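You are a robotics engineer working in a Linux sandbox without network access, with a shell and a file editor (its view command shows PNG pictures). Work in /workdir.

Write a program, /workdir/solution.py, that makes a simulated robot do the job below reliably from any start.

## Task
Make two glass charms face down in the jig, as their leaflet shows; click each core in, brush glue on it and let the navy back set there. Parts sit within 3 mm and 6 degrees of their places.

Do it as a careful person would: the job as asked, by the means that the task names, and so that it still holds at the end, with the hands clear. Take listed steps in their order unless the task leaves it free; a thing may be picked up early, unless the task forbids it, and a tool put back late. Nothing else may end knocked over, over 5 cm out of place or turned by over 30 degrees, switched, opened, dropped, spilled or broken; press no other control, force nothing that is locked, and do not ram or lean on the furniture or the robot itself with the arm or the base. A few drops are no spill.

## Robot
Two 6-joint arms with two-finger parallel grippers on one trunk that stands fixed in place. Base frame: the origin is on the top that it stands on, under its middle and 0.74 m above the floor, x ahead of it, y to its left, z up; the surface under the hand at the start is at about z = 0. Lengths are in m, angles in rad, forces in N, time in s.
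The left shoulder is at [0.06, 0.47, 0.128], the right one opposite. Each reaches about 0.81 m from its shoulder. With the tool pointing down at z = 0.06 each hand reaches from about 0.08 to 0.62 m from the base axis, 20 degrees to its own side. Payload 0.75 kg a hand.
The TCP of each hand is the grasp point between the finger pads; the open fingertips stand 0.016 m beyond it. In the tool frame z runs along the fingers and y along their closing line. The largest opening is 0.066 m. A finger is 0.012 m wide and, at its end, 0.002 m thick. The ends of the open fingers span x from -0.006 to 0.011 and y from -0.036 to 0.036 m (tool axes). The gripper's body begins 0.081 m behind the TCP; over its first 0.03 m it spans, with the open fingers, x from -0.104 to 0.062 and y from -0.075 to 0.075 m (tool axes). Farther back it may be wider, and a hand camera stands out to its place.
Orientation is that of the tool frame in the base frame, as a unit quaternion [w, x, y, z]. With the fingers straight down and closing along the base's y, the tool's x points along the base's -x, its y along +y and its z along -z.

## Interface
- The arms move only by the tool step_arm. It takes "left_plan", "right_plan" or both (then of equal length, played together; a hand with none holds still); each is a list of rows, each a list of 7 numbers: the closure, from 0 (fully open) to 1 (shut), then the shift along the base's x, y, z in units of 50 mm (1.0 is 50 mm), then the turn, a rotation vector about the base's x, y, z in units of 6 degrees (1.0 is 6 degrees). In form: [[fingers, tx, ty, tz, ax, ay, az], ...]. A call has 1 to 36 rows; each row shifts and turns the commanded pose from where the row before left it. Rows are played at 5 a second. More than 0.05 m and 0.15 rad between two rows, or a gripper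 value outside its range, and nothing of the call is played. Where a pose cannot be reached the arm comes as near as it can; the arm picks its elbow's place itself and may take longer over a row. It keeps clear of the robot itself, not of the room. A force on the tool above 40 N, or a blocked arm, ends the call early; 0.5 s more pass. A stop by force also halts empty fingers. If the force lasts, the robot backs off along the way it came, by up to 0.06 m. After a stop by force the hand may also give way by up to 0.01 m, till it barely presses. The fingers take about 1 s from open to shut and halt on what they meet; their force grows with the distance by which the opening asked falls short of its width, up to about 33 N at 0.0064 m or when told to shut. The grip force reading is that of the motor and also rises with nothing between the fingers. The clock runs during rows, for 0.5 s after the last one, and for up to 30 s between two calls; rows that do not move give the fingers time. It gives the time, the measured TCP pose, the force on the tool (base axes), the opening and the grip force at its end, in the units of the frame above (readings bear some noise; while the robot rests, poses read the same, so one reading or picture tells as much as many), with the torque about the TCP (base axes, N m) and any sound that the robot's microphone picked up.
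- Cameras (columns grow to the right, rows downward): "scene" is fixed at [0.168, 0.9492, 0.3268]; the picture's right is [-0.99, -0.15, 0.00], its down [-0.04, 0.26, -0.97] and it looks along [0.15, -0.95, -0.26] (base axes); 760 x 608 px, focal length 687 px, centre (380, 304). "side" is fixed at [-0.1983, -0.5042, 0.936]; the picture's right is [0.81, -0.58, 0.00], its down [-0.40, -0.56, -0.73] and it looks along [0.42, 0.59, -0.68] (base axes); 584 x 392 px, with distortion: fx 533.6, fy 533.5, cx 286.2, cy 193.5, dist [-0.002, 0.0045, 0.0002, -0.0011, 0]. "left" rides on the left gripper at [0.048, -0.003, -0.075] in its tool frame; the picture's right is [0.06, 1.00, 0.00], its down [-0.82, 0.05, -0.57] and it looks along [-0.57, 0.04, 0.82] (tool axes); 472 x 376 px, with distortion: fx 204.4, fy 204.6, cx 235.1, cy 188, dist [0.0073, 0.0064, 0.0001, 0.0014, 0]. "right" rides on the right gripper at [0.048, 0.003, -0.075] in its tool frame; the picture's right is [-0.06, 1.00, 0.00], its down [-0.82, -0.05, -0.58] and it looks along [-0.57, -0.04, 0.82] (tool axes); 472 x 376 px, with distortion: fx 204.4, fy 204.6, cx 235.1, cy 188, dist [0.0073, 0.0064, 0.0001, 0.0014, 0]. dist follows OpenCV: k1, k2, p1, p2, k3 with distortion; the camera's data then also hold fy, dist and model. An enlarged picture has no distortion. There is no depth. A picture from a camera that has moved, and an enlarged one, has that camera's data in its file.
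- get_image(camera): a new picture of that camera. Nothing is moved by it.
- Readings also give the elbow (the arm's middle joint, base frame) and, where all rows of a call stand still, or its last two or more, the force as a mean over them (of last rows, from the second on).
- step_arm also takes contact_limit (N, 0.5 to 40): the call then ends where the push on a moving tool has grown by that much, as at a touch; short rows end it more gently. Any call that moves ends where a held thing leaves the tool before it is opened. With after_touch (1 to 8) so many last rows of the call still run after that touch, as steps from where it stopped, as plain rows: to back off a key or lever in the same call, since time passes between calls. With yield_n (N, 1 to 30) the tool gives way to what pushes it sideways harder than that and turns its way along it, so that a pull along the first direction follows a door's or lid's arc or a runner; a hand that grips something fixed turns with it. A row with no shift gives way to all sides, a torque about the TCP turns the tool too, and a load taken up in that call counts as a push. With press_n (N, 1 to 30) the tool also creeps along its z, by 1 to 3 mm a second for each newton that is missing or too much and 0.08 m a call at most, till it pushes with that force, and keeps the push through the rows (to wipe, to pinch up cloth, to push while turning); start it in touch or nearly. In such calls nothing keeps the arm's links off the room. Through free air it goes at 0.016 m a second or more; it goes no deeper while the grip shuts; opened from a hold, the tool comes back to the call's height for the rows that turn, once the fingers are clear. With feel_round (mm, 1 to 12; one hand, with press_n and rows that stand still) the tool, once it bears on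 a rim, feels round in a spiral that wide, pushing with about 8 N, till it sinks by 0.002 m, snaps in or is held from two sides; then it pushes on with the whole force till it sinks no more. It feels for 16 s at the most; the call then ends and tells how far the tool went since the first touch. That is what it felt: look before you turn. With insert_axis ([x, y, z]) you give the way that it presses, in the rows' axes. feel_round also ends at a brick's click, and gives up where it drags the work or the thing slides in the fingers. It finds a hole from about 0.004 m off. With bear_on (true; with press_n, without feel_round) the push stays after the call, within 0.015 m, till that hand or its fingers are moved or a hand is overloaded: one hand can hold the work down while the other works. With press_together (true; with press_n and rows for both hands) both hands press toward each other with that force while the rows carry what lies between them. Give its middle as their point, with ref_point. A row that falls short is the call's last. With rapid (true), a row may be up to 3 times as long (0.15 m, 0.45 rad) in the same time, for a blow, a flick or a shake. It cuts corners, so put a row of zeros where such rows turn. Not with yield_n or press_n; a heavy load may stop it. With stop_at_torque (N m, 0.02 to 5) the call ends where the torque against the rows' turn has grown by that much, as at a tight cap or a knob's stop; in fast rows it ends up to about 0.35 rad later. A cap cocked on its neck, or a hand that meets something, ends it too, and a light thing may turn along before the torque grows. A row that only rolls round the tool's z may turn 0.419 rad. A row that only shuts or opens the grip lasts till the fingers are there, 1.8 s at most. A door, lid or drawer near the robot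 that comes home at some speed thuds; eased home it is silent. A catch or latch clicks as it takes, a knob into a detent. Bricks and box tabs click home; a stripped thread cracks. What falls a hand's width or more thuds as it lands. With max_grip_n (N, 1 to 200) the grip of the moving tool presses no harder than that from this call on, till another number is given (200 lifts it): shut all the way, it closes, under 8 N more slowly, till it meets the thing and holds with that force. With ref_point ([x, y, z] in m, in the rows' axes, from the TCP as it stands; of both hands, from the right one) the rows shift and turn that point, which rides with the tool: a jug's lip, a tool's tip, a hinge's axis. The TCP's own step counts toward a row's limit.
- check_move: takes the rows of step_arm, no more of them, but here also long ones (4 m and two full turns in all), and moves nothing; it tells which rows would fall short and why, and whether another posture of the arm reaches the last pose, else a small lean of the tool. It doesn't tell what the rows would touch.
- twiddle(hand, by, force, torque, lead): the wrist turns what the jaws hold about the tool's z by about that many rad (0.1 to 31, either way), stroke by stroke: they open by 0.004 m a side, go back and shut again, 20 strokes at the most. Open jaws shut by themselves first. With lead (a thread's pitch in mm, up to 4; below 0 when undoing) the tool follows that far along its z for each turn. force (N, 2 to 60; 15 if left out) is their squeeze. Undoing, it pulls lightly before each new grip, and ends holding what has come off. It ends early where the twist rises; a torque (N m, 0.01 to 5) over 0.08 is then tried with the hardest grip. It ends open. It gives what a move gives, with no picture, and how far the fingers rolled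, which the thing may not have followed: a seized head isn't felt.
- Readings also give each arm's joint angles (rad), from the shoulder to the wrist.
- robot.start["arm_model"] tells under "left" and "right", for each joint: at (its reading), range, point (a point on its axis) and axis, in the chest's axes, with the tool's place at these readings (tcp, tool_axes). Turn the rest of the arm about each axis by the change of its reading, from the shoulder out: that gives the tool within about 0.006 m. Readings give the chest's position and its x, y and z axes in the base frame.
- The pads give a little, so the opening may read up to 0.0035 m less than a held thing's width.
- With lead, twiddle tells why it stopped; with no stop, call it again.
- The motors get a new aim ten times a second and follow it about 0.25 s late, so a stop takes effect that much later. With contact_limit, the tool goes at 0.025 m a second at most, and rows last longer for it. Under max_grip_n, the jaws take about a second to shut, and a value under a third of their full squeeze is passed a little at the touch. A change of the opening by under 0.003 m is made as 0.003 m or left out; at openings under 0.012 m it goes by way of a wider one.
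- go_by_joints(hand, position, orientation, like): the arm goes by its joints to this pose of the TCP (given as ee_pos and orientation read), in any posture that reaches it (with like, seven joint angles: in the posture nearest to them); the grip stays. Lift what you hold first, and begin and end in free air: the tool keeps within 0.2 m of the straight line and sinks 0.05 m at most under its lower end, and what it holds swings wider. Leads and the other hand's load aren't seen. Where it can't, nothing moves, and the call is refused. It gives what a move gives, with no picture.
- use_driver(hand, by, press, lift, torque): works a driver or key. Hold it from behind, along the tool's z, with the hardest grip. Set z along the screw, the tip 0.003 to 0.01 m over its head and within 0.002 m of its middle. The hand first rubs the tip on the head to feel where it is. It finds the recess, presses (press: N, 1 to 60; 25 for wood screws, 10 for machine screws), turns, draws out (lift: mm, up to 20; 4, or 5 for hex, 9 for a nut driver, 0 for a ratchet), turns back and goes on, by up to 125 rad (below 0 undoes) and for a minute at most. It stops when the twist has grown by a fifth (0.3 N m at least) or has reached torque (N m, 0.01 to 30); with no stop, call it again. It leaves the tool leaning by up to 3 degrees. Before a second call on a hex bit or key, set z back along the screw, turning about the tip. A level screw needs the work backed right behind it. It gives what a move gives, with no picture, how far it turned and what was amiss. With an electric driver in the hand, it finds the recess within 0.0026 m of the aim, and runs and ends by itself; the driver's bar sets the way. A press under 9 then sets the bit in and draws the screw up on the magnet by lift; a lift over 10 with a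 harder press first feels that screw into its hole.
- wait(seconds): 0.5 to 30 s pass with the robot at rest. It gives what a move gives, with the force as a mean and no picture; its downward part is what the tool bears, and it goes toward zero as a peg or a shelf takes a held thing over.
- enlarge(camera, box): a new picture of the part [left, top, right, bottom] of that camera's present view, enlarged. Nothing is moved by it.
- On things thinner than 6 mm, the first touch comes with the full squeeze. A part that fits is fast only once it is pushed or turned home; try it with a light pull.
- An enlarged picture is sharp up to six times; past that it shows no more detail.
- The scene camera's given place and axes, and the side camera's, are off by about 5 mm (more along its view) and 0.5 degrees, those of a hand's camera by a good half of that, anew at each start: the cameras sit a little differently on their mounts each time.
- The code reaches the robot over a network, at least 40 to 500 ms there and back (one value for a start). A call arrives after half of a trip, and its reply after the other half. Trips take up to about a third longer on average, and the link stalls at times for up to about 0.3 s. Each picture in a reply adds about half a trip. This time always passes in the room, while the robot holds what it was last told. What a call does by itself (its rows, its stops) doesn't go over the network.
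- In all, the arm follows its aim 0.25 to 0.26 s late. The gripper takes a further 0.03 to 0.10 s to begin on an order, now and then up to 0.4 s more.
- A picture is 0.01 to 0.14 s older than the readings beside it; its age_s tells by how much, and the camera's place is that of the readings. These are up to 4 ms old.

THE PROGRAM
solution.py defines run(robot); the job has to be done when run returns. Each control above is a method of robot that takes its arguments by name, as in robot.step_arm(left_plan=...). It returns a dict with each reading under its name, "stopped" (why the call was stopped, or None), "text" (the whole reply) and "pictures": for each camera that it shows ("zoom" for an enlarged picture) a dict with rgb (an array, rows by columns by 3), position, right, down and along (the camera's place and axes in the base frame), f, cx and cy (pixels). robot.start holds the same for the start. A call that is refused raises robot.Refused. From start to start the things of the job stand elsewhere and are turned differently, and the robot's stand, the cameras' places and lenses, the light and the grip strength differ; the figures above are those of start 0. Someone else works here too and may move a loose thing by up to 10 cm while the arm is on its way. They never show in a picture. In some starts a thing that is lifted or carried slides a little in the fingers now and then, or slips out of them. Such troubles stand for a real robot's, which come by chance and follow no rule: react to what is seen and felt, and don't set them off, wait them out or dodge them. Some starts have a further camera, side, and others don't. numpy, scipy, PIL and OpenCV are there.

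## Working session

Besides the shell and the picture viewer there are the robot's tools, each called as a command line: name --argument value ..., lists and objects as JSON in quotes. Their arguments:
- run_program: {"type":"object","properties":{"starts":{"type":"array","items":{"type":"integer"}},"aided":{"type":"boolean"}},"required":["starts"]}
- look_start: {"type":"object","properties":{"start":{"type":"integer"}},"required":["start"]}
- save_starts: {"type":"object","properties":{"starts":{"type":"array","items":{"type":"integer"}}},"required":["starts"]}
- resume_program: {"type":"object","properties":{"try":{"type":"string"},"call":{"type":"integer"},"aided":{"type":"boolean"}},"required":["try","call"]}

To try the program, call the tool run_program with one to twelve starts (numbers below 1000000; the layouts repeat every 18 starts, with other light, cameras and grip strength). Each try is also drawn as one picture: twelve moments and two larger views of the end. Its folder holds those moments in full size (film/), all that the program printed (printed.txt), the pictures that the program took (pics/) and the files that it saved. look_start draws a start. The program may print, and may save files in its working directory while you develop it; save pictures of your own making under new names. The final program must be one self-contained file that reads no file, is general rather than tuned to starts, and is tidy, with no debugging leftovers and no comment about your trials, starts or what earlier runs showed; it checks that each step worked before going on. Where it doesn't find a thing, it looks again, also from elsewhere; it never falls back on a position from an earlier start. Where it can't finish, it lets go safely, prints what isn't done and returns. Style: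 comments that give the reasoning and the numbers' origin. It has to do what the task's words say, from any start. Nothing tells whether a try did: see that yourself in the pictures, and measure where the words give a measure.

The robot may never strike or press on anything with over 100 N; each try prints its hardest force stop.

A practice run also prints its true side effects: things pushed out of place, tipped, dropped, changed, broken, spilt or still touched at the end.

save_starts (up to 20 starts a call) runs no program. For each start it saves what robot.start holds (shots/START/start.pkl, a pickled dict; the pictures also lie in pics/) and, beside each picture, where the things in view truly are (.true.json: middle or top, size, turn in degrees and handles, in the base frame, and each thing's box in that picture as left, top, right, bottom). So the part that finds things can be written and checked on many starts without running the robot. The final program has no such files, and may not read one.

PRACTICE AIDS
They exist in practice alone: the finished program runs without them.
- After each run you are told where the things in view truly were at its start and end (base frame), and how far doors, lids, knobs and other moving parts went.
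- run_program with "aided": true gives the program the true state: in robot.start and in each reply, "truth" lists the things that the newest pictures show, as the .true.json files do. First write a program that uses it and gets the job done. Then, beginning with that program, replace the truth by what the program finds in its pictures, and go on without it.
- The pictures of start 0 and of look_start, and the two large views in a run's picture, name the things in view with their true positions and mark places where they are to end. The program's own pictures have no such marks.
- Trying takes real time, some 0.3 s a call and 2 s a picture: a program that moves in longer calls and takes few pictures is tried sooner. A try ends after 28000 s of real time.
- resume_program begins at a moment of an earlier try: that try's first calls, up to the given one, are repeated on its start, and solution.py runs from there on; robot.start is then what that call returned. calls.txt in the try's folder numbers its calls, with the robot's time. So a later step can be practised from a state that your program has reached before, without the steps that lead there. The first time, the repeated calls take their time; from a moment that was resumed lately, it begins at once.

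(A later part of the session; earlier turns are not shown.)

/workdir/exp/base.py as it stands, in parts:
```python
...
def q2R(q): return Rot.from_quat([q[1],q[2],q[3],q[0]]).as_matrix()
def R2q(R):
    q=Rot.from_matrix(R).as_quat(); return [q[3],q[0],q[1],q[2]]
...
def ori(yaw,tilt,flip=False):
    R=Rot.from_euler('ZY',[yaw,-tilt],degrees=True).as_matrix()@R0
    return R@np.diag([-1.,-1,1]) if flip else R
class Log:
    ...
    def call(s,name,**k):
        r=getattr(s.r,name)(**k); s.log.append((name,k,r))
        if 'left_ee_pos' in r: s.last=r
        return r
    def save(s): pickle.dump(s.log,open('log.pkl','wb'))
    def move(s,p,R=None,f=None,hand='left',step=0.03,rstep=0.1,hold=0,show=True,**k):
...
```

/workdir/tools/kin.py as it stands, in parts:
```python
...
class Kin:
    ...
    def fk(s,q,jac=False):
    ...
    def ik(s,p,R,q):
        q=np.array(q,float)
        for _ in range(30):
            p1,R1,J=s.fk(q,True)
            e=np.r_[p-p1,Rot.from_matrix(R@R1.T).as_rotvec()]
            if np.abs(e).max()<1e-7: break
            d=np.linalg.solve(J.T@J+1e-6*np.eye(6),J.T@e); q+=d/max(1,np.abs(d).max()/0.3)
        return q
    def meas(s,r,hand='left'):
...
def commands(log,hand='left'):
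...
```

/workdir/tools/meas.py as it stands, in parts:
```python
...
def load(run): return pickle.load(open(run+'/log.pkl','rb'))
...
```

run_program --starts '[0,1]' --aided true

```text
start 0: the program ran to its end; ended at 252 s after 155 calls; force stops 0; side effects: none; picture: runs/011_start0/film.png
truly, at the start (base frame, m): brass bezel middle [0.447, 0.153, 0.004], turned 99.0 degrees; glass cabochon middle [0.224, 0.382, 0.018], turned -82.0 degrees; picture disc middle [0.313, 0.324, 0.019], turned -82.0 degrees; navy card back middle [0.384, 0.333, 0.019], turned -82.0 degrees; brass bezel middle [0.192, 0.097, 0.004], turned 159.0 degrees; glass cabochon middle [0.33, -0.083, 0.018], turned -93.0 degrees; picture disc middle [0.413, -0.017, 0.019], turned -93.0 degrees; navy card back middle [0.485, -0.02, 0.019], turned -93.0 degrees; inked core middle [0.303, 0.393, 0.02], turned -82.0 degrees; inked core middle [0.41, -0.087, 0.02], turned -93.0 degrees; album page middle [0.425, -0.463, 0.017], turned -90.0 degrees; album page middle [0.425, -0.551, 0.017], turned -90.0 degrees; album front cover middle [0.425, -0.375, 0.018], turned -90.0 degrees; page board middle [0.425, -0.375, 0.008], turned -90.0 degrees; nut board middle [0.295, -0.525, 0.004], turned -90.0 degrees; album back cover middle [0.285, -0.375, 0.012], turned -90.0 degrees
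truly, at the end (base frame, m): brass bezel middle [0.447, 0.153, 0.004], turned 99.0 degrees; glass cabochon middle [0.224, 0.382, 0.018], turned -82.0 degrees; picture disc middle [0.313, 0.324, 0.019], turned -82.0 degrees; navy card back middle [0.384, 0.333, 0.019], turned -82.0 degrees; brass bezel middle [0.192, 0.097, 0.004], turned 159.0 degrees; glass cabochon middle [0.33, -0.083, 0.018], turned -93.0 degrees; picture disc middle [0.413, -0.017, 0.019], turned -93.0 degrees; navy card back middle [0.485, -0.02, 0.019], turned -93.0 degrees; inked core middle [0.303, 0.393, 0.02], turned -82.0 degrees; inked core middle [0.41, -0.087, 0.02], turned -93.0 degrees; spine strap middle [0.285, -0.199, 0.021], turned -90.0 degrees; album page middle [0.425, -0.463, 0.017], turned -90.0 degrees; album page middle [0.425, -0.551, 0.017], turned -90.0 degrees; album front cover middle [0.425, -0.375, 0.018], turned -90.0 degrees; trim board middle [0.285, -0.225, 0.008], turned -90.0 degrees; flower medallion middle [0.285, -0.249, 0.02], turned -90.0 degrees
centre False
10 1.5/2.0 1.2/-0.5 1.4/-1.3 0.6/-1.5 0.8/-1.7 0.9/-1.8 0.8/-1.9 0.4/-2.0 0.4/-2.1 0.3/-2.2 drift [ 0.   0.2 -0.2]
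4 0.9/2.9 0.5/-0.2 0.6/-0.6 0.2/-0.9 drift [-0.4  0.2 -0.8]
2 3.1/-3.6 0.3/-2.0 drift [ 0.2  0.  -0.2]
7 1.1/3.3 0.4/1.4 0.4/-0.3 1.3/-1.5 1.1/-1.7 0.6/-1.8 0.1/-1.9 drift [-0.1  0.  -0.1]
16 0.9/2.4 0.9/0.4 0.5/0.1 0.7/-0.1 0.3/-0.3 0.5/-0.6 0.5/-1.4 0.4/-1.6 0.5/-1.8 0.5/-1.8 1.1/-1.8 0.7/-2.2 0.8/-2.3 0.7/-2.4 1.1/-2.3 1.6/-2.8 drift [ 0.  -0.2 -0.1]
16 2.0/0.1 1.0/-0.1 1.4/-3.0 0.9/-2.7 0.5/-3.3 0.6/-4.1 0.5/-4.3 0.5/-3.9 0.5/-5.3 0.7/-5.6 0.6/-5.7 0.4/-5.6 0.6/-5.1 1.2/-4.5 1.5/-4.7 2.5/-7.2 drift [ 0.2  0.  -0.2]
centre True
6 1.1/2.5 0.6/0.7 1.1/-0.7 0.5/-1.2 0.4/-1.1 0.2/-1.0 drift [ 0.3 -0.5  0.4]
6 1.0/1.7 1.0/-0.0 0.9/-0.6 0.4/-0.7 0.4/-0.8 0.2/-0.9 drift [0.1 0.2 0.2]
12 4.0/-3.7 0.7/-1.8 2.9/-0.3 0.8/-1.6 1.6/-2.3 0.6/0.5 1.3/-0.5 1.1/-1.0 1.0/-1.2 0.5/-1.1 0.4/-1.4 0.1/-1.5 drift [ 0.2  0.1 -0.1]
3 0.4/3.4 0.6/0.6 0.2/-0.4 drift [ 0.1 -0.1  0.1]
6 1.8/1.9 0.7/0.5 0.8/-0.0 0.5/0.1 0.5/-0.1 0.2/-0.4 drift [-0.1  0.  -0.1]
5 1.6/1.8 1.3/-0.8 0.8/-1.8 1.7/-2.3 0.3/-2.6 drift [-0.1  0.1 -0.5]

start 1: the program ran to its end; ended at 297 s after 158 calls; force stops 0; side effects: none; picture: runs/011_start1/film.png
truly, at the start (base frame, m): brass bezel middle [0.409, 0.14, 0.004], turned -16.0 degrees; glass cabochon middle [0.272, 0.449, 0.018], turned -118.0 degrees; picture disc middle [0.31, 0.35, 0.019], turned -118.0 degrees; navy card back middle [0.374, 0.316, 0.019], turned -118.0 degrees; brass bezel middle [0.167, -0.104, 0.004], turned -29.0 degrees; glass cabochon middle [0.283, -0.077, 0.018], turned -89.0 degrees; picture disc middle [0.361, -0.005, 0.019], turned -89.0 degrees; navy card back middle [0.433, -0.004, 0.019], turned -89.0 degrees; inked core middle [0.343, 0.411, 0.02], turned -118.0 degrees; inked core middle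 [0.363, -0.075, 0.02], turned -89.0 degrees; album page middle [0.375, -0.463, 0.017], turned -90.0 degrees; album page middle [0.375, -0.551, 0.017], turned -90.0 degrees; album front cover middle [0.375, -0.375, 0.018], turned -90.0 degrees; album leaflet middle [0.559, -0.375, 0.133], turned -90.0 degrees; page board middle [0.375, -0.375, 0.008], turned -90.0 degrees; left layer board middle [0.322, 0.383, 0.009], turned -118.0 degrees
truly, at the end (base frame, m): brass bezel middle [0.409, 0.14, 0.004], turned -16.0 degrees; glass cabochon middle [0.272, 0.449, 0.018], turned -118.0 degrees; picture disc middle [0.31, 0.35, 0.019], turned -118.0 degrees; navy card back middle [0.374, 0.316, 0.019], turned -118.0 degrees; brass bezel middle [0.167, -0.104, 0.004], turned -29.0 degrees; glass cabochon middle [0.283, -0.077, 0.018], turned -89.0 degrees; picture disc middle [0.361, -0.005, 0.019], turned -89.0 degrees; navy card back middle [0.433, -0.004, 0.019], turned -89.0 degrees; inked core middle [0.343, 0.411, 0.02], turned -118.0 degrees; inked core middle [0.363, -0.075, 0.02], turned -89.0 degrees; spine strap middle [0.235, -0.199, 0.021], turned -90.0 degrees; right layer board middle [0.357, -0.04, 0.022], turned -89.0 degrees; album page middle [0.375, -0.463, 0.017], turned -90.0 degrees; album page middle [0.375, -0.551, 0.017], turned -90.0 degrees; brush glue middle [0.428, -0.074, 0.068], turned -89.0 degrees; trim board middle [0.235, -0.225, 0.008], turned -90.0 degrees
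centre False
6 1.1/2.2 1.4/0.3 0.5/-0.2 0.6/-0.6 1.2/-0.8 0.1/-1.0 drift [ 0.1 -0.1 -0.2]
10 0.2/3.1 0.4/0.1 1.4/-1.7 1.7/-2.2 1.4/-2.2 1.2/-2.4 1.3/-1.4 1.4/-2.9 0.8/-2.1 0.2/-2.3 drift [-0.2  0.3 -0.5]
4 3.7/-2.3 1.3/-3.2 2.0/-3.5 0.3/-5.0 drift [ 0.1  0.2 -0.4]
3 0.5/2.9 1.3/0.9 0.0/0.1 drift [-0.7  0.3 -0.4]
3 0.3/3.2 1.0/1.8 0.1/0.6 drift [-0.6  0.3 -0.7]
16 0.6/3.2 0.8/-2.2 1.3/-2.7 0.9/-3.0 0.6/-3.0 0.4/-3.2 0.5/-4.5 0.6/-4.9 0.6/-4.9 0.6/-5.1 0.6/-5.1 0.4/-4.6 0.5/-4.7 0.4/-5.1 0.4/-6.1 0.5/-6.4 drift [ 0.2  0.2 -0.3]
centre True
7 1.3/3.0 1.7/-1.5 0.7/-1.4 0.7/-1.5 0.4/-1.6 0.4/-1.7 0.1/-1.7 drift [0.  0.2 0. ]
16 0.7/1.9 0.9/-0.3 0.4/-0.4 0.6/-0.2 0.9/-0.2 1.3/-1.2 1.1/-1.2 0.9/-1.2 1.4/-0.1 1.2/-0.6 0.8/-1.2 1.0/-1.2 0.7/-0.9 0.6/-0.6 0.8/-0.7 0.6/-1.4 drift [ 0.1 -0.4  0.4]
7 3.1/-1.4 1.2/0.6 0.8/0.9 0.6/1.0 1.4/0.9 0.8/-1.4 0.2/-0.9 drift [ 0.2 -0.2 -0.1]
4 1.4/3.8 0.8/0.5 0.4/0.3 0.1/0.2 drift [-0.7  0.  -0.5]
12 1.4/3.3 1.6/0.1 1.0/-0.2 1.0/0.1 0.9/-0.1 0.4/-0.0 0.7/-0.0 1.6/-0.0 0.7/-0.0 0.8/-0.0 0.3/-0.0 0.3/0.1 drift [ 0.1 -0.4  0.2]
8 2.3/0.3 1.6/-0.5 1.4/-3.4 1.9/-3.1 0.5/-2.4 0.9/-2.4 1.1/-4.4 0.2/-3.5 drift [ 0.3 -0.3  0.5]
```

```bash
cd /workdir; cat > exp/e9.py <<'E'
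def run(robot):
    L=Log(robot); K=Kin(robot.start)
    def pos(): return np.array(L.last['left_ee_pos'])
    try:
        R=ori(-45,0); T=np.array([0.31,0.22,0.10]); M=Rot.from_euler('z',45,degrees=True).as_matrix()
        L.move(T,R,show=False,hold=3)
        for amp,n,k in((.003,1,{}),(.003,5,{}),(.003,15,{}),(.02,2,{}),(.02,10,{}),(.003,5,dict(contact_limit=30))):
            out=[]
            for i in range(8):
                L.move(T+[0,0,amp*(1-i%2)],step=amp/n*1.001,show=False,**k); out.append(M@(pos()-T)*1e3)
            print(amp,n,k,'lat',np.array(out)[:,1].round(1),'rad',np.array(out)[:,0].round(1),'z',np.array(out)[:,2].round(1))
        out=[]
        for i in range(6):
            G=T+[0,0,.02*(1-i%2)]; r=L.call('go_by_joints',hand='left',position=[float(v) for v in G],orientation=[float(v) for v in R2q(R)]); out.append(M@(pos()-T)*1e3)
        print('joints','lat',np.array(out)[:,1].round(1),'rad',np.array(out)[:,0].round(1),'z',np.array(out)[:,2].round(1),r['time'])
    finally:
        L.save()
E
cat exp/base.py tools/kin.py exp/e9.py > solution.py
```

```text
(no output)
```

run_program --starts '[0]'

```text
start 0: the program ran to its end; ended at 98 s after 55 calls; force stops 0; side effects: none; picture: runs/012_start0/film.png
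truly, at the start (base frame, m): brass bezel middle [0.447, 0.153, 0.004], turned 99.0 degrees; glass cabochon middle [0.224, 0.382, 0.018], turned -82.0 degrees; picture disc middle [0.313, 0.324, 0.019], turned -82.0 degrees; navy card back middle [0.384, 0.333, 0.019], turned -82.0 degrees; brass bezel middle [0.192, 0.097, 0.004], turned 159.0 degrees; glass cabochon middle [0.33, -0.083, 0.018], turned -93.0 degrees; picture disc middle [0.413, -0.017, 0.019], turned -93.0 degrees; navy card back middle [0.485, -0.02, 0.019], turned -93.0 degrees; inked core middle [0.303, 0.393, 0.02], turned -82.0 degrees; inked core middle [0.41, -0.087, 0.02], turned -93.0 degrees; album page middle [0.425, -0.463, 0.017], turned -90.0 degrees; album page middle [0.425, -0.551, 0.017], turned -90.0 degrees; album front cover middle [0.425, -0.375, 0.018], turned -90.0 degrees; page board middle [0.425, -0.375, 0.008], turned -90.0 degrees; nut board middle [0.295, -0.525, 0.004], turned -90.0 degrees; album back cover middle [0.285, -0.375, 0.012], turned -90.0 degrees
truly, at the end (base frame, m): brass bezel middle [0.447, 0.153, 0.004], turned 99.0 degrees; glass cabochon middle [0.224, 0.382, 0.018], turned -82.0 degrees; picture disc middle [0.313, 0.324, 0.019], turned -82.0 degrees; navy card back middle [0.384, 0.333, 0.019], turned -82.0 degrees; brass bezel middle [0.192, 0.097, 0.004], turned 159.0 degrees; glass cabochon middle [0.33, -0.083, 0.018], turned -93.0 degrees; picture disc middle [0.413, -0.017, 0.019], turned -93.0 degrees; navy card back middle [0.485, -0.02, 0.019], turned -93.0 degrees; inked core middle [0.303, 0.393, 0.02], turned -82.0 degrees; inked core middle [0.41, -0.087, 0.02], turned -93.0 degrees; left layer board middle [0.303, 0.358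, 0.009], turned -82.0 degrees; album page middle [0.425, -0.463, 0.017], turned -90.0 degrees; album page middle [0.425, -0.551, 0.017], turned -90.0 degrees; album front cover middle [0.425, -0.375, 0.018], turned -90.0 degrees; sample charm middle [0.377, 0.403, 0.014], turned -82.0 degrees; page board middle [0.425, -0.375, 0.008], turned -90.0 degrees
0.003 1 {} lat [1.2 0.9 0.9 1.1 1.1 1.1 0.7 0.7] rad [-1.3 -0.9 -1.2 -1.4 -1.5 -1.6 -2.1 -1.8] z [1.7 2.  1.8 1.1 0.9 0.8 0.7 0.6]
0.003 5 {} lat [ 0.4  0.1  0.1 -0.   0.1  0.1 -0.1 -0.1] rad [-2.1 -2.3 -2.3 -2.3 -2.6 -2.3 -2.6 -2.3] z [0.5 0.4 0.4 0.3 0.3 0.2 0.1 0.1]
0.003 15 {} lat [-0.1 -0.2 -0.3 -0.4 -0.4 -0.4 -0.4 -0.4] rad [-2.5 -2.3 -2.5 -2.2 -2.9 -2.8 -2.8 -2.8] z [-0.1 -0.3 -0.5 -0.6 -1.1 -1.1 -1.2 -1.3]
0.02 2 {} lat [-0.5 -0.3 -0.3 -0.2 -0.4 -0.1 -0.1 -0.5] rad [-4.9 -2.3 -4.5 -0.6 -2.6 -0.3 -3.5 -1.3] z [7.2 0.6 8.2 2.4 9.8 2.1 9.7 2.1]
0.02 10 {} lat [-0.6 -0.7 -0.6 -0.6 -0.8 -0.8 -0.8 -0.6] rad [-4.1 -1.6 -4.7 -1.7 -3.9 -1.7 -4.  -1.5] z [8.6 1.2 8.3 1.6 9.1 1.1 8.9 1.6]
0.003 5 {'contact_limit': 30} lat [-0.6 -0.5 -0.1 -0.1 -0.1 -0.1 -0.2 -0.4] rad [-2.  -2.1 -2.5 -2.3 -2.5 -2.3 -2.5 -2.2] z [1.4 1.3 1.3 1.2 1.1 1.  0.9 0.6]
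joints lat [0.6 0.4 0.4 0.4 0.3 0.4] rad [-3.3 -0.8 -3.8 -1.  -3.5 -1.1] z [ 8.8  0.4  6.5  0.   6.8 -0.2] 98.4
```

```bash
cd /workdir; cat > tools/jl.py <<'E'
import sys; sys.path.insert(0,'tools')
from meas import *; from kin import *
np.set_printoptions(linewidth=200,suppress=True,formatter={'float':lambda x:'%5.1f'%x})
log=load(sys.argv[1]); K=Kin(log[0][2]); cm=commands(log); pq=None
calls=[k for n,k,r in log[1:] if n in('step_arm','wait')]
for i,(p,R,r) in enumerate(cm):
    q=K.meas(r); qc=K.ik(p,R,q); k=calls[i].get('left_plan',[]); pp=np.array(r['left_ee_pos'])
    if pq is not None and int(sys.argv[2])<=i<int(sys.argv[3]): print(i,len(k),'dqc',((qc-pqc)*1e3)[:5],'dq',((q-pq)*1e3)[:5],'e',((qc-q)*1e3)[:5])
    pq,pqc,ppp=q,qc,pp
E
python3 tools/jl.py runs/011_start1 89 111;  python3 tools/jl.py runs/011_start1 129 145
```

```text
89 5 dqc [  0.9   2.6   1.8   0.0  -6.5] dq [  0.3   5.0   1.0  -0.3  -1.6] e [  6.9  12.4  -7.4 -17.2  -3.5]
90 6 dqc [  0.7  -8.0  -4.0   0.0  -3.4] dq [  2.6   0.4   0.3  -7.3  -3.5] e [  5.0   4.0 -11.7  -9.9  -3.5]
91 2 dqc [ -0.0  -0.0   0.0   0.0  -1.6] dq [  0.2   0.4  -0.4   5.6  -3.4] e [  4.8   3.6 -11.3 -15.5  -1.7]
92 6 dqc [ -3.4  -0.0   0.0   0.0   5.9] dq [ -0.3   0.0   0.8   3.1  -2.9] e [  1.6   3.6 -12.1 -18.6   7.2]
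93 6 dqc [ -1.2  -0.0   0.0   0.0   7.5] dq [ -0.0  -0.2   1.7  -1.3   6.5] e [  0.5   3.8 -13.9 -17.3   8.3]
94 6 dqc [ -1.0  -0.0   0.0   0.0  -9.8] dq [ -1.1   0.1  -0.2  -1.3   0.2] e [  0.5   3.7 -13.7 -16.0  -1.8]
95 4 dqc [ -0.0  -0.0   0.0   0.0  -4.6] dq [ -0.2   0.1  -0.2  -0.3  -0.8] e [  0.7   3.6 -13.5 -15.7  -5.6]
96 3 dqc [  0.0  -0.0   0.0   0.0  -3.8] dq [  0.3  -0.4   0.2  -5.9 -12.4] e [  0.4   3.9 -13.7  -9.8   3.0]
97 6 dqc [  3.4  -0.0   0.0  -0.0  10.2] dq [  2.5   0.8   0.3  -4.9  -0.4] e [  1.3   3.1 -14.0  -4.9  13.5]
98 4 dqc [  0.0  -0.0   0.0  -0.0   4.9] dq [  0.8  -0.6   0.5  -1.8   9.4] e [  0.5   3.7 -14.5  -3.1   9.0]
99 6 dqc [  0.0  -0.0   0.0  -0.0  -8.2] dq [ -0.1  -0.1   0.1   3.7   0.7] e [  0.7   3.8 -14.6  -6.8   0.2]
100 6 dqc [ -3.2  -0.0   0.0  -0.0  -3.8] dq [ -0.5   0.3  -0.6   4.9  -3.3] e [ -2.1   3.4 -14.0 -11.8  -0.2]
101 2 dqc [ -1.3  -0.0   0.0  -0.0  -0.0] dq [ -1.4  -0.1   0.2  -0.5  -3.8] e [ -1.9   3.6 -14.2 -11.2   3.6]
102 5 dqc [  0.0  -0.0   0.0   0.0   7.4] dq [ -1.4   0.3   0.5  -0.7  -1.2] e [ -0.5   3.3 -14.7 -10.5  12.2]
103 6 dqc [  3.5  -0.0   0.0  -0.0   7.2] dq [  0.9   0.7  -0.6  -1.8   6.7] e [  2.1   2.5 -14.1  -8.7  12.7]
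104 5 dqc [  0.8  -0.0   0.0  -0.0  -6.7] dq [  1.8  -0.2  -0.5  -1.8   4.4] e [  1.1   2.7 -13.6  -6.9   1.5]
105 0 dqc [ -0.0   0.0  -0.0   0.0   0.0] dq [  0.5   0.3  -1.6  -0.9   1.1] e [  0.6   2.4 -12.0  -6.0   0.5]
106 4 dqc [  0.4 -147.8 -168.8  -2.3 316.6] dq [  0.0 -120.7 -161.8  -1.6 309.8] e [  0.9 -24.6 -18.9  -6.7   7.2]
107 6 dqc [-14.8 658.1 -1005.1   5.3 360.0] dq [-10.0 619.2 -986.5   0.7 347.4] e [ -3.8  14.3 -37.5  -2.1  19.9]
108 3 dqc [  0.0  14.9 207.4   1.1 -222.3] dq [ -1.2  15.3 185.6   0.4 -209.4] e [ -2.6  13.8 -15.7  -1.4   7.0]
109 5 dqc [  0.0  21.1  50.0   0.5 -71.1] dq [  0.8  20.5  58.6  -0.6 -78.7] e [ -3.5  14.5 -24.3  -0.3  14.5]
110 2 dqc [ -2.8   9.9  -8.0   1.3  -1.8] dq [ -2.5  10.6   0.2   1.4  -1.6] e [ -3.8  13.8 -32.5  -0.5  14.3]
129 3 dqc [  0.0  74.3 150.3   0.0 -224.6] dq [  4.5  66.4 133.9   0.9 -207.8] e [ -7.6  10.8  10.5   3.3 -15.8]
130 5 dqc [  0.0  39.9  42.6   0.0 -82.5] dq [  0.3  41.0  51.1  -1.0 -92.9] e [ -7.9   9.7   2.0   4.3  -5.4]
131 3 dqc [ -4.2   7.9   7.6   0.0 -15.5] dq [ -2.3   6.8   8.8   0.1 -15.3] e [ -9.8  10.8   0.8   4.2  -5.6]
132 6 dqc [ -2.8   3.7   3.1   0.0  -7.9] dq [ -2.6   1.1  10.8   0.6 -12.1] e [-10.0  13.4  -6.9   3.6  -1.4]
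133 6 dqc [ -1.0  -8.0  -4.0  -0.0  -5.8] dq [  0.1  -0.1   1.2  -0.5  -5.9] e [-11.1   5.5 -12.1   4.1  -1.3]
134 3 dqc [ -0.8  -0.0   0.0  -0.0  -3.4] dq [ -2.7  -0.5  -0.2   0.2   0.4] e [ -9.2   5.9 -11.9   4.0  -5.0]
135 5 dqc [  3.6  -0.0   0.0  -0.0  -3.3] dq [  0.1   0.6  -0.2  -0.7  -7.4] e [ -5.7   5.4 -11.7   4.7  -0.9]
136 6 dqc [  1.2  -0.0   0.0  -0.0   7.6] dq [  2.3  -0.3  -0.2   0.3   5.4] e [ -6.8   5.7 -11.6   4.3   1.3]
137 6 dqc [ -3.0  -0.0   0.0  -0.0  -6.3] dq [ -2.6   1.1  -1.2   0.2   0.6] e [ -7.2   4.6 -10.3   4.1  -5.6]
138 5 dqc [  3.8  -0.0   0.0  -0.0  -0.9] dq [  0.8   0.7  -0.9   0.3  -6.8] e [ -4.2   3.9  -9.4   3.8   0.3]
139 6 dqc [  0.4  -0.0   0.0  -0.0  10.8] dq [  2.6  -0.6   0.6  -0.1   6.7] e [ -6.5   4.5 -10.1   3.9   4.4]
140 5 dqc [ -4.0  -0.0   0.0  -0.0  -0.0] dq [  0.0  -0.2   0.3   0.0   0.1] e [-10.4   4.6 -10.3   3.9   4.3]
141 5 dqc [ -1.5  -0.0   0.0  -0.0  -6.0] dq [ -2.5   0.1  -0.2   0.0  -0.1] e [ -9.3   4.5 -10.2   3.9  -1.6]
142 4 dqc [  3.1  -0.0   0.0   0.0   0.0] dq [  0.1  -0.0  -0.3  -0.2   0.0] e [ -6.4   4.5  -9.8   4.1  -1.6]
143 0 dqc [ -0.0   0.0  -0.0   0.0  -0.0] dq [  0.4   0.5  -1.4   0.2   0.5] e [ -6.8   4.0  -8.4   3.9  -2.1]
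144 4 dqc [  5.1 -130.7 -183.3  -0.2 314.0] dq [  7.3 -104.5 -186.5   0.0 318.2] e [ -8.9 -22.1  -5.2   3.7  -6.3]
```

```bash
cd /workdir; cat > exp/e10.py <<'E'
def run(robot):
    L=Log(robot); K=Kin(robot.start)
    def pos(): return np.array(L.last['left_ee_pos'])
    def path(pts):
        rows=[]
        for p,n in pts:
            rows+=[[0.]+list(map(float,(p-L.cp['left'])/n/.05))+[0.,0.,0.]]*n; L.cp['left']=p
        L.call('step_arm',left_plan=rows)
    def trim(T,R,mode):
        L.move(T+[0,0,.03],R,show=False)
        q=K.ik(T,R,K.meas(L.last)); Ji=np.linalg.inv(K.fk(q,True)[2])[:,:3]
        rad=np.r_[T[:2]-[.06,.47],0]; rad/=np.linalg.norm(rad); lat=np.cross([0,0,1],rad)
        off=max((rad*r+[0,0,.024] for r in np.arange(-.012,.0121,.003)),key=lambda o:np.min(np.abs(Ji@o)[[1,2,4]]/[.04,.03,.025]).clip(0,1.3)-5*abs(o@rad))
        C=T.copy(); out=[]
        for it in range(6):
            if mode==0: path([(C+off+lat*.007,2),(C+off*.25,4),(C,3)])
            if mode==1: path([(C+off+lat*.007,2),(C,4)])
            e=pos()-T; out.append('%.1f %.1f %.1f'%(e@rad*1e3,e@lat*1e3,e[2]*1e3)); C=C-e*(1 if it==0 else .6)
        p=pos(); L.call('wait',seconds=.5); d=pos()-p
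        print(mode,'%.0f'%(off@rad*1e3),(Ji@off*1e3).round(0)[1:5],' | '.join(out),'drift %.1f %.1f %.1f'%(d@rad*1e3,d@lat*1e3,d[2]*1e3))
    try:
        P=[([.31,.20,.05],-45,0),([.31,.12,.05],-54.5,22),([.31,.12,.05],-35,22),([.42,-.02,.05],-55,22),([.22,.40,.05],-25,0)]
        for p,y,t in P:
            L.move(np.array(p)+[0,0,.06],ori(y,t),show=False)
            for mode in(0,1): trim(np.array(p),ori(y,t),mode)
            L.move(np.array(p)+[0,0,.06],show=False)
    finally:
        L.save()
E
cat exp/base.py tools/kin.py exp/e10.py > solution.py
```

```text
(no output)
```

run_program --starts '[1,3]' --aided true

```text
start 1: the program ran to its end; ended at 183 s after 90 calls; force stops 0; side effects: none; picture: runs/013_start1/film.png
truly, at the start (base frame, m): brass bezel middle [0.409, 0.14, 0.004], turned -16.0 degrees; glass cabochon middle [0.272, 0.449, 0.018], turned -118.0 degrees; picture disc middle [0.31, 0.35, 0.019], turned -118.0 degrees; navy card back middle [0.374, 0.316, 0.019], turned -118.0 degrees; brass bezel middle [0.167, -0.104, 0.004], turned -29.0 degrees; glass cabochon middle [0.283, -0.077, 0.018], turned -89.0 degrees; picture disc middle [0.361, -0.005, 0.019], turned -89.0 degrees; navy card back middle [0.433, -0.004, 0.019], turned -89.0 degrees; inked core middle [0.343, 0.411, 0.02], turned -118.0 degrees; inked core middle [0.363, -0.075, 0.02], turned -89.0 degrees; album page middle [0.375, -0.463, 0.017], turned -90.0 degrees; album page middle [0.375, -0.551, 0.017], turned -90.0 degrees; album front cover middle [0.375, -0.375, 0.018], turned -90.0 degrees; album leaflet middle [0.559, -0.375, 0.133], turned -90.0 degrees; page board middle [0.375, -0.375, 0.008], turned -90.0 degrees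; left layer board middle [0.322, 0.383, 0.009], turned -118.0 degrees
truly, at the end (base frame, m): brass bezel middle [0.409, 0.14, 0.004], turned -16.0 degrees; glass cabochon middle [0.272, 0.449, 0.018], turned -118.0 degrees; picture disc middle [0.31, 0.35, 0.019], turned -118.0 degrees; navy card back middle [0.374, 0.316, 0.019], turned -118.0 degrees; brass bezel middle [0.167, -0.104, 0.004], turned -29.0 degrees; glass cabochon middle [0.283, -0.077, 0.018], turned -89.0 degrees; picture disc middle [0.361, -0.005, 0.019], turned -89.0 degrees; navy card back middle [0.433, -0.004, 0.019], turned -89.0 degrees; inked core middle [0.343, 0.411, 0.02], turned -118.0 degrees; inked core middle [0.363, -0.075, 0.02], turned -89.0 degrees; left layer board middle [0.322, 0.383, 0.009], turned -118.0 degrees; album page middle [0.375, -0.463, 0.017], turned -90.0 degrees; album page middle [0.375, -0.551, 0.017], turned -90.0 degrees; sample charm middle [0.408, 0.377, 0.014], turned -118.0 degrees; album front cover middle [0.375, -0.375, 0.018], turned -90.0 degrees; album leaflet middle [0.559, -0.375, 0.133], turned -90.0 degrees
0 -0 [-43. -32.   0.  75.] 0.0 -0.1 4.8 | 0.2 0.8 0.0 | 0.8 0.4 0.1 | 0.2 -0.1 0.4 | -1.4 0.4 -0.9 | -0.7 -0.7 0.4 drift -0.3 -0.2 -0.4
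1 -0 [-43. -32.   0.  75.] -0.6 1.5 5.5 | 0.2 -0.8 -0.3 | -0.3 -0.4 -0.3 | 0.2 -2.3 -0.6 | -0.6 1.5 -0.6 | 0.3 -0.6 -0.2 drift -0.6 -0.3 -0.6
0 3 [-40. -41.  -0.  81.] -0.2 0.0 5.4 | -0.0 -0.6 -1.2 | -0.2 0.3 -0.6 | -0.1 -1.7 -1.1 | -0.2 -0.3 -0.5 | 0.2 0.2 2.2 drift -0.3 -0.1 -0.5
1 3 [-40. -41.  -0.  81.] -0.1 -0.9 5.9 | -0.2 -0.7 -0.4 | -2.1 -0.6 -2.5 | 1.7 -0.7 1.4 | -2.1 0.3 -2.6 | 1.8 0.5 1.4 drift -0.3 -0.1 -0.5
0 -0 [-47. -29.  28.  73.] -0.9 -1.9 5.7 | 0.4 0.7 -1.1 | 0.1 -0.6 -1.0 | -1.0 0.3 0.1 | 0.8 -0.2 0.1 | -0.1 0.3 0.1 drift -0.3 -0.1 -0.4
1 -0 [-47. -29.  28.  73.] -0.4 -1.8 3.5 | -0.8 1.4 0.8 | -0.8 -0.5 0.9 | 0.9 0.4 0.7 | -0.4 -0.1 -0.3 | -0.3 1.7 0.1 drift -0.3 0.1 -0.6
0 -9 [-62.  31.  -0.  31.] -5.0 -1.1 -4.5 | 0.7 1.2 1.1 | -1.2 -0.3 1.5 | -1.1 -0.5 -1.3 | 0.9 0.3 0.9 | 0.0 -0.5 -1.1 drift 0.4 -0.0 0.2
1 -9 [-62.  31.  -0.  31.] -6.7 -0.9 -3.0 | 0.2 1.0 -1.7 | -0.8 -0.2 0.7 | 0.0 -1.0 0.2 | -0.6 -0.0 -0.9 | -0.2 0.7 -1.4 drift 0.4 -0.2 0.2
0 -0 [-70. -48.   0. 119.] -2.4 0.3 7.4 | -0.0 -1.4 -0.4 | 1.6 -0.3 0.1 | -0.1 -0.3 0.3 | -1.4 -0.7 -0.4 | 0.7 0.6 -0.7 drift -0.4 -0.1 -0.3
1 -0 [-70. -48.   0. 119.] -1.1 0.2 7.2 | -1.2 -0.2 0.2 | 0.5 -1.0 -1.0 | 0.0 -0.9 0.3 | -1.2 0.7 0.3 | 0.3 -1.5 -0.2 drift -0.4 -0.2 -0.4

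start 3: the program ran to its end; ended at 181 s after 90 calls; force stops 0; side effects: none; picture: runs/013_start3/film.png
truly, at the start (base frame, m): brass bezel middle [0.108, 0.164, 0.004], turned -178.0 degrees; glass cabochon middle [0.207, 0.392, 0.018], turned -69.0 degrees; picture disc middle [0.307, 0.355, 0.019], turned -69.0 degrees; navy card back middle [0.374, 0.381, 0.019], turned -69.0 degrees; brass bezel middle [0.411, 0.147, 0.004], turned -1.0 degrees; glass cabochon middle [0.235, -0.088, 0.018], turned -74.0 degrees; picture disc middle [0.293, 0.002, 0.019], turned -74.0 degrees; navy card back middle [0.362, 0.021, 0.019], turned -74.0 degrees; inked core middle [0.281, 0.421, 0.02], turned -69.0 degrees; inked core middle [0.312, -0.066, 0.02], turned -74.0 degrees; album page middle [0.375, -0.463, 0.017], turned -90.0 degrees; album page middle [0.375, -0.551, 0.017], turned -90.0 degrees; album front cover middle [0.375, -0.375, 0.018], turned -90.0 degrees; album leaflet middle [0.559, -0.375, 0.133], turned -90.0 degrees; page board middle [0.375, -0.375, 0.008], turned -90.0 degrees; nut board middle [0.245, -0.525, 0.004], turned -90.0 degrees
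truly, at the end (base frame, m): brass bezel middle [0.108, 0.164, 0.004], turned -178.0 degrees; glass cabochon middle [0.207, 0.392, 0.018], turned -69.0 degrees; picture disc middle [0.307, 0.355, 0.019], turned -69.0 degrees; navy card back middle [0.374, 0.381, 0.019], turned -69.0 degrees; brass bezel middle [0.411, 0.147, 0.004], turned -1.0 degrees; glass cabochon middle [0.237, -0.091, 0.018], turned -77.0 degrees; picture disc middle [0.299, -0.006, 0.019], turned -77.0 degrees; navy card back middle [0.37, 0.01, 0.019], turned -77.0 degrees; inked core middle [0.281, 0.421, 0.02], turned -69.0 degrees; inked core middle [0.315, -0.073, 0.02], turned -77.0 degrees; left layer board middle [0.289, 0.386, 0.009], turned -69.0 degrees; sample charm middle [0.35, 0.447, 0.014], turned -69.0 degrees; album page middle [0.375, -0.463, 0.017], turned -90.0 degrees; album page middle [0.375, -0.551, 0.017], turned -90.0 degrees; album front cover middle [0.375, -0.375, 0.018], turned -90.0 degrees; album leaflet middle [0.559, -0.375, 0.133], turned -90.0 degrees
0 -0 [-43. -32.  -0.  75.] -0.5 1.0 3.4 | -0.5 -0.7 1.7 | -0.4 0.5 -0.2 | 1.0 -1.5 0.0 | -0.5 -0.2 0.7 | -0.3 0.4 0.3 drift -0.2 -0.1 -0.5
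1 -0 [-43. -32.  -0.  75.] -0.6 1.4 5.0 | -0.6 -1.1 -0.4 | 0.4 -0.5 -0.6 | 0.3 -1.7 -0.4 | -0.1 0.5 1.3 | 0.2 0.8 -0.2 drift -0.3 -0.2 -0.8
0 3 [-40. -41.  -0.  81.] -1.4 -0.1 4.3 | 0.7 -1.3 0.4 | 0.2 -0.6 -0.4 | 1.2 0.5 0.2 | -0.5 -0.3 -0.7 | 0.1 0.4 -0.7 drift -0.4 0.1 -1.3
1 3 [-40. -41.  -0.  81.] 0.3 -1.2 4.2 | -1.8 0.4 -1.0 | -0.1 0.4 0.5 | -0.7 -0.3 0.5 | 0.4 -1.7 -0.2 | 0.0 0.2 0.1 drift -0.5 -0.2 -0.3
0 -0 [-47. -29.  28.  73.] -1.4 -2.0 3.6 | 0.4 -0.5 0.2 | -1.0 -0.6 0.0 | 0.6 0.0 0.3 | -0.0 0.6 0.4 | -0.9 1.3 0.3 drift -0.3 -0.2 -1.2
1 -0 [-47. -29.  28.  73.] -1.1 -1.2 3.4 | -0.4 -0.2 0.7 | -0.9 0.0 1.2 | 0.5 -0.7 -1.4 | 1.1 0.5 0.7 | -0.1 0.4 0.1 drift -0.3 -0.1 -0.5
0 -9 [-62.  31.  -0.  31.] -6.0 -0.8 -2.7 | -1.3 0.6 -1.7 | -1.0 -0.7 -0.9 | 0.2 -0.1 0.3 | -0.6 -0.6 -0.6 | 0.6 0.1 0.0 drift 0.5 -0.1 0.0
1 -9 [-62.  31.  -0.  31.] -7.6 -0.9 -4.0 | 1.0 0.3 -0.6 | -0.3 0.2 -1.9 | -0.5 -0.7 2.7 | -1.3 0.9 -1.5 | 0.9 0.3 1.6 drift 0.4 -0.0 0.1
0 -0 [-70. -48.  -0. 119.] -2.9 -0.7 6.1 | 0.5 -0.2 0.3 | 0.2 0.4 0.0 | 0.4 -0.0 0.4 | -0.1 0.5 0.3 | 0.2 -0.5 -0.7 drift -0.3 -0.0 -0.3
1 -0 [-70. -48.  -0. 119.] -2.2 -0.1 6.9 | -0.9 0.4 -0.7 | 0.6 -0.4 0.2 | -0.3 0.1 -0.6 | 1.2 0.3 -0.1 | -0.9 0.7 0.9 drift -0.4 -0.3 -0.9
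```

```bash
cd /workdir; cat > exp/e11.py <<'E'
def run(robot):
    L=Log(robot); K=Kin(robot.start)
    def pos(): return np.array(L.last['left_ee_pos'])
    def path(pts):
        rows=[]
        for p,n in pts:
            rows+=[[0.]+list(map(float,(p-L.cp['left'])/n/.05))+[0.,0.,0.]]*n; L.cp['left']=p
        L.call('step_arm',left_plan=rows)
    def trim(T,R,d,n):
        L.move(T+[0,0,.03],R,show=False)
        rad=np.r_[T[:2]-[.06,.47],0]; rad/=np.linalg.norm(rad); lat=np.cross([0,0,1],rad)
        off=np.array([0,0,.02])+lat*.007; u=off/np.linalg.norm(off)
        C=T-[0,0,.004]; out=[]
        for it in range(7):
            path([(C+off,2),(C+u*d,3),(C,n)])
            e=pos()-T; out.append([e@rad*1e3,e@lat*1e3,e[2]*1e3])
        out=np.array(out); print(d,n,'mean',out.mean(0).round(1),'sd',out.std(0,ddof=1).round(2))
    try:
        for p,y,t in [([.31,.20,.06],-45,0)]:
            L.move(np.array(p)+[0,0,.06],ori(y,t),show=False)
            for d,n in((.003,1),(.003,5),(.003,12),(.003,28),(.007,28)): trim(np.array(p),ori(y,t),d,n)
    finally:
        L.save()
E
cat exp/base.py tools/kin.py exp/e11.py > solution.py
```

```text
(no output)
```

run_program --starts '[1,3]' --aided true

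```text
start 1: the program ran to its end; ended at 176 s after 41 calls; force stops 0; side effects: none; picture: runs/014_start1/film.png
truly, at the start (base frame, m): brass bezel middle [0.409, 0.14, 0.004], turned -16.0 degrees; glass cabochon middle [0.272, 0.449, 0.018], turned -118.0 degrees; picture disc middle [0.31, 0.35, 0.019], turned -118.0 degrees; navy card back middle [0.374, 0.316, 0.019], turned -118.0 degrees; brass bezel middle [0.167, -0.104, 0.004], turned -29.0 degrees; glass cabochon middle [0.283, -0.077, 0.018], turned -89.0 degrees; picture disc middle [0.361, -0.005, 0.019], turned -89.0 degrees; navy card back middle [0.433, -0.004, 0.019], turned -89.0 degrees; inked core middle [0.343, 0.411, 0.02], turned -118.0 degrees; inked core middle [0.363, -0.075, 0.02], turned -89.0 degrees; album page middle [0.375, -0.463, 0.017], turned -90.0 degrees; album page middle [0.375, -0.551, 0.017], turned -90.0 degrees; album front cover middle [0.375, -0.375, 0.018], turned -90.0 degrees; album leaflet middle [0.559, -0.375, 0.133], turned -90.0 degrees; page board middle [0.375, -0.375, 0.008], turned -90.0 degrees; left layer board middle [0.322, 0.383, 0.009], turned -118.0 degrees
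truly, at the end (base frame, m): brass bezel middle [0.409, 0.14, 0.004], turned -16.0 degrees; glass cabochon middle [0.272, 0.449, 0.018], turned -118.0 degrees; picture disc middle [0.31, 0.35, 0.019], turned -118.0 degrees; navy card back middle [0.374, 0.316, 0.019], turned -118.0 degrees; brass bezel middle [0.167, -0.104, 0.004], turned -29.0 degrees; glass cabochon middle [0.283, -0.077, 0.018], turned -89.0 degrees; picture disc middle [0.361, -0.005, 0.019], turned -89.0 degrees; navy card back middle [0.433, -0.004, 0.019], turned -89.0 degrees; inked core middle [0.343, 0.411, 0.02], turned -118.0 degrees; inked core middle [0.363, -0.075, 0.02], turned -89.0 degrees; album page middle [0.375, -0.463, 0.017], turned -90.0 degrees; left layer board middle [0.322, 0.383, 0.009], turned -118.0 degrees; album page middle [0.375, -0.551, 0.017], turned -90.0 degrees; album front cover middle [0.375, -0.375, 0.018], turned -90.0 degrees; sample charm middle [0.408, 0.377, 0.014], turned -118.0 degrees; album leaflet middle [0.559, -0.375, 0.133], turned -90.0 degrees
0.003 1 mean [-0.1  1.   0.5] sd [0.61 0.59 0.38]
0.003 5 mean [-0.3  1.2  0.1] sd [0.35 0.71 0.74]
0.003 12 mean [ 0.1 -1.2  0.8] sd [0.64 1.5  0.73]
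0.003 28 mean [ 0.3 -0.5  1.3] sd [0.39 2.18 0.49]
0.007 28 mean [ 2.3 -3.4  6.6] sd [1.05 3.48 1.09]

start 3: the program ran to its end; ended at 175 s after 41 calls; force stops 0; side effects: none; picture: runs/014_start3/film.png
truly, at the start (base frame, m): brass bezel middle [0.108, 0.164, 0.004], turned -178.0 degrees; glass cabochon middle [0.207, 0.392, 0.018], turned -69.0 degrees; picture disc middle [0.307, 0.355, 0.019], turned -69.0 degrees; navy card back middle [0.374, 0.381, 0.019], turned -69.0 degrees; brass bezel middle [0.411, 0.147, 0.004], turned -1.0 degrees; glass cabochon middle [0.235, -0.088, 0.018], turned -74.0 degrees; picture disc middle [0.293, 0.002, 0.019], turned -74.0 degrees; navy card back middle [0.362, 0.021, 0.019], turned -74.0 degrees; inked core middle [0.281, 0.421, 0.02], turned -69.0 degrees; inked core middle [0.312, -0.066, 0.02], turned -74.0 degrees; album page middle [0.375, -0.463, 0.017], turned -90.0 degrees; album page middle [0.375, -0.551, 0.017], turned -90.0 degrees; album front cover middle [0.375, -0.375, 0.018], turned -90.0 degrees; album leaflet middle [0.559, -0.375, 0.133], turned -90.0 degrees; page board middle [0.375, -0.375, 0.008], turned -90.0 degrees; nut board middle [0.245, -0.525, 0.004], turned -90.0 degrees
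truly, at the end (base frame, m): brass bezel middle [0.108, 0.164, 0.004], turned -178.0 degrees; glass cabochon middle [0.207, 0.392, 0.018], turned -69.0 degrees; picture disc middle [0.307, 0.355, 0.019], turned -69.0 degrees; navy card back middle [0.374, 0.381, 0.019], turned -69.0 degrees; brass bezel middle [0.411, 0.147, 0.004], turned -1.0 degrees; glass cabochon middle [0.235, -0.088, 0.018], turned -74.0 degrees; picture disc middle [0.293, 0.002, 0.019], turned -74.0 degrees; navy card back middle [0.362, 0.021, 0.019], turned -74.0 degrees; inked core middle [0.281, 0.421, 0.02], turned -69.0 degrees; inked core middle [0.312, -0.066, 0.02], turned -74.0 degrees; album page middle [0.375, -0.463, 0.017], turned -90.0 degrees; left layer board middle [0.289, 0.386, 0.009], turned -69.0 degrees; album page middle [0.375, -0.551, 0.017], turned -90.0 degrees; album front cover middle [0.375, -0.375, 0.018], turned -90.0 degrees; album leaflet middle [0.559, -0.375, 0.133], turned -90.0 degrees; page board middle [0.375, -0.375, 0.008], turned -90.0 degrees
0.003 1 mean [-0.4  0.6  0. ] sd [0.89 0.19 0.65]
0.003 5 mean [0.1 0.7 0.5] sd [0.68 0.87 0.5 ]
0.003 12 mean [-0.1 -1.6  0.7] sd [0.5  1.82 0.92]
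0.003 28 mean [ 0.2 -1.1  2.6] sd [0.27 1.83 0.29]
0.007 28 mean [ 2.1 -3.9  6.1] sd [0.66 3.47 1.53]
```

```bash
cd /workdir; cat > tools/rnd.py <<'E'
import sys; sys.path.insert(0,'tools')
from meas import *; from kin import *
np.set_printoptions(linewidth=200,suppress=True,formatter={'float':lambda x:'%5.1f'%x})
def qmul(a,b): return np.r_[a[0]*b[0]-a[1:]@b[1:],a[0]*b[1:]+b[0]*a[1:]+np.cross(a[1:],b[1:])]
def cmds(log,pd,qd,rowd,percall=False):
    st=log[0][2]; p=np.array(st['left_ee_pos']); q=np.array(st['left_orientation']); out=[]
    for name,k,r in log[1:]:
        if name in('step_arm','wait'):
            for row in k.get('left_plan',[]):
                row=np.round(row,rowd); p=p+row[1:4]*.05; d=Rot.from_rotvec(row[4:7]*np.radians(6)).as_quat()[[3,0,1,2]]
                q=qmul(d,q/np.linalg.norm(q))
                if not percall: p=p.round(pd); q=q.round(qd)
            p=p.round(pd); q=q.round(qd)
            out.append((p.copy(),q2R(q),r))
    return out
for run in sys.argv[1:]:
    log=load(run); K=Kin(log[0][2]); Q=[K.meas(c[2]) for c in cmds(log,9,9,9)]
    for a in((9,9,9),(4,9,9),(4,4,9),(4,3,9),(9,9,3),(9,9,2),(4,3,9,True)):
        E=np.array([K.ik(p,R,q)-q for (p,R,r),q in zip(cmds(log,*a),Q)])*1e3
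        print(run,a,'sd',E.std(0),'range',np.ptp(E,axis=0))
E
python3 tools/rnd.py runs/014_start1 runs/011_start1 runs/008_start0
```

```text
runs/014_start1 (9, 9, 9) sd [  6.6   9.5  10.8   0.5  10.7   6.6] range [ 28.1  40.5  51.1   1.9  45.9  28.9]
runs/014_start1 (4, 9, 9) sd [  1.5   9.2   6.1   0.5   3.6   2.7] range [  6.9  37.9  26.0   1.9  15.9  15.7]
runs/014_start1 (4, 4, 9) sd [  1.5   9.2   6.1   0.5   3.6   2.7] range [  6.9  37.9  26.0   1.9  15.9  15.6]
runs/014_start1 (4, 3, 9) sd [  1.5   9.2   6.1   0.5   3.6   2.8] range [  6.9  37.8  25.9   1.8  15.7  16.6]
runs/014_start1 (9, 9, 3) sd [  9.4  12.6  21.5   0.5  14.6   9.1] range [ 39.3  57.0  81.9   1.9  62.3  39.1]
runs/014_start1 (9, 9, 2) sd [ 30.3  40.5  50.7   0.6  88.8  29.6] range [119.9 132.1 179.7   2.4 301.0 120.0]
runs/014_start1 (4, 3, 9, True) sd [  6.6   9.5  10.8   0.5  10.7   6.6] range [ 28.1  40.5  51.1   1.9  45.9  28.9]
runs/011_start1 (9, 9, 9) sd [  5.9  12.3  10.7   7.4  10.0  10.4] range [ 39.8  78.1  82.1  34.0  65.5  47.5]
runs/011_start1 (4, 9, 9) sd [  4.1  12.0   9.6   7.3   9.5   8.7] range [ 27.4  76.7  70.1  33.8  61.9  41.1]
runs/011_start1 (4, 4, 9) sd [  4.2  12.1   9.8   7.5   9.8   9.6] range [ 28.3  76.4  72.8  34.4  63.1  44.8]
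runs/011_start1 (4, 3, 9) sd [ 10.8  13.8  25.9  24.2  28.1  27.5] range [ 51.8  84.1 111.4  98.7 119.5 122.3]
runs/011_start1 (9, 9, 3) sd [  6.4  12.1  11.8   7.5  11.0  11.1] range [ 43.0  74.1  82.4  33.5  68.5  48.3]
runs/011_start1 (9, 9, 2) sd [  8.0  15.5  10.3  11.9  14.5  10.9] range [ 53.7  90.5  66.0  44.9  80.6  59.6]
runs/011_start1 (4, 3, 9, True) sd [  5.8  12.0  11.0   6.8  10.9  10.6] range [ 41.3  73.7  83.0  30.3  69.3  50.4]
runs/008_start0 (9, 9, 9) sd [  9.6  21.4  29.1  11.3  20.2  17.4] range [ 40.5 106.0 163.6  49.6 109.1  77.2]
runs/008_start0 (4, 9, 9) sd [  7.8  18.6  21.7  11.0  16.7  15.4] range [ 35.7  85.2 119.3  48.3  88.4  71.2]
runs/008_start0 (4, 4, 9) sd [  7.9  18.8  22.0  11.0  17.0  15.3] range [ 35.4  86.7 120.8  47.8  90.6  69.8]
runs/008_start0 (4, 3, 9) sd [  9.6  16.8  19.8  16.1  15.7  17.9] range [ 39.4  65.0  98.0  59.6  63.9  84.8]
runs/008_start0 (9, 9, 3) sd [  8.5  23.1  34.3  11.1  22.2  16.2] range [ 38.6 115.4 190.5  48.5 115.9  73.3]
runs/008_start0 (9, 9, 2) sd [ 26.9  24.8  36.2  21.1  28.3  31.2] range [ 88.4 102.1 135.8  74.1 112.9 128.4]
runs/008_start0 (4, 3, 9, True) sd [  9.1  21.5  29.1  10.8  20.3  16.8] range [ 38.1 107.7 164.1  45.3 112.1  73.6]
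```

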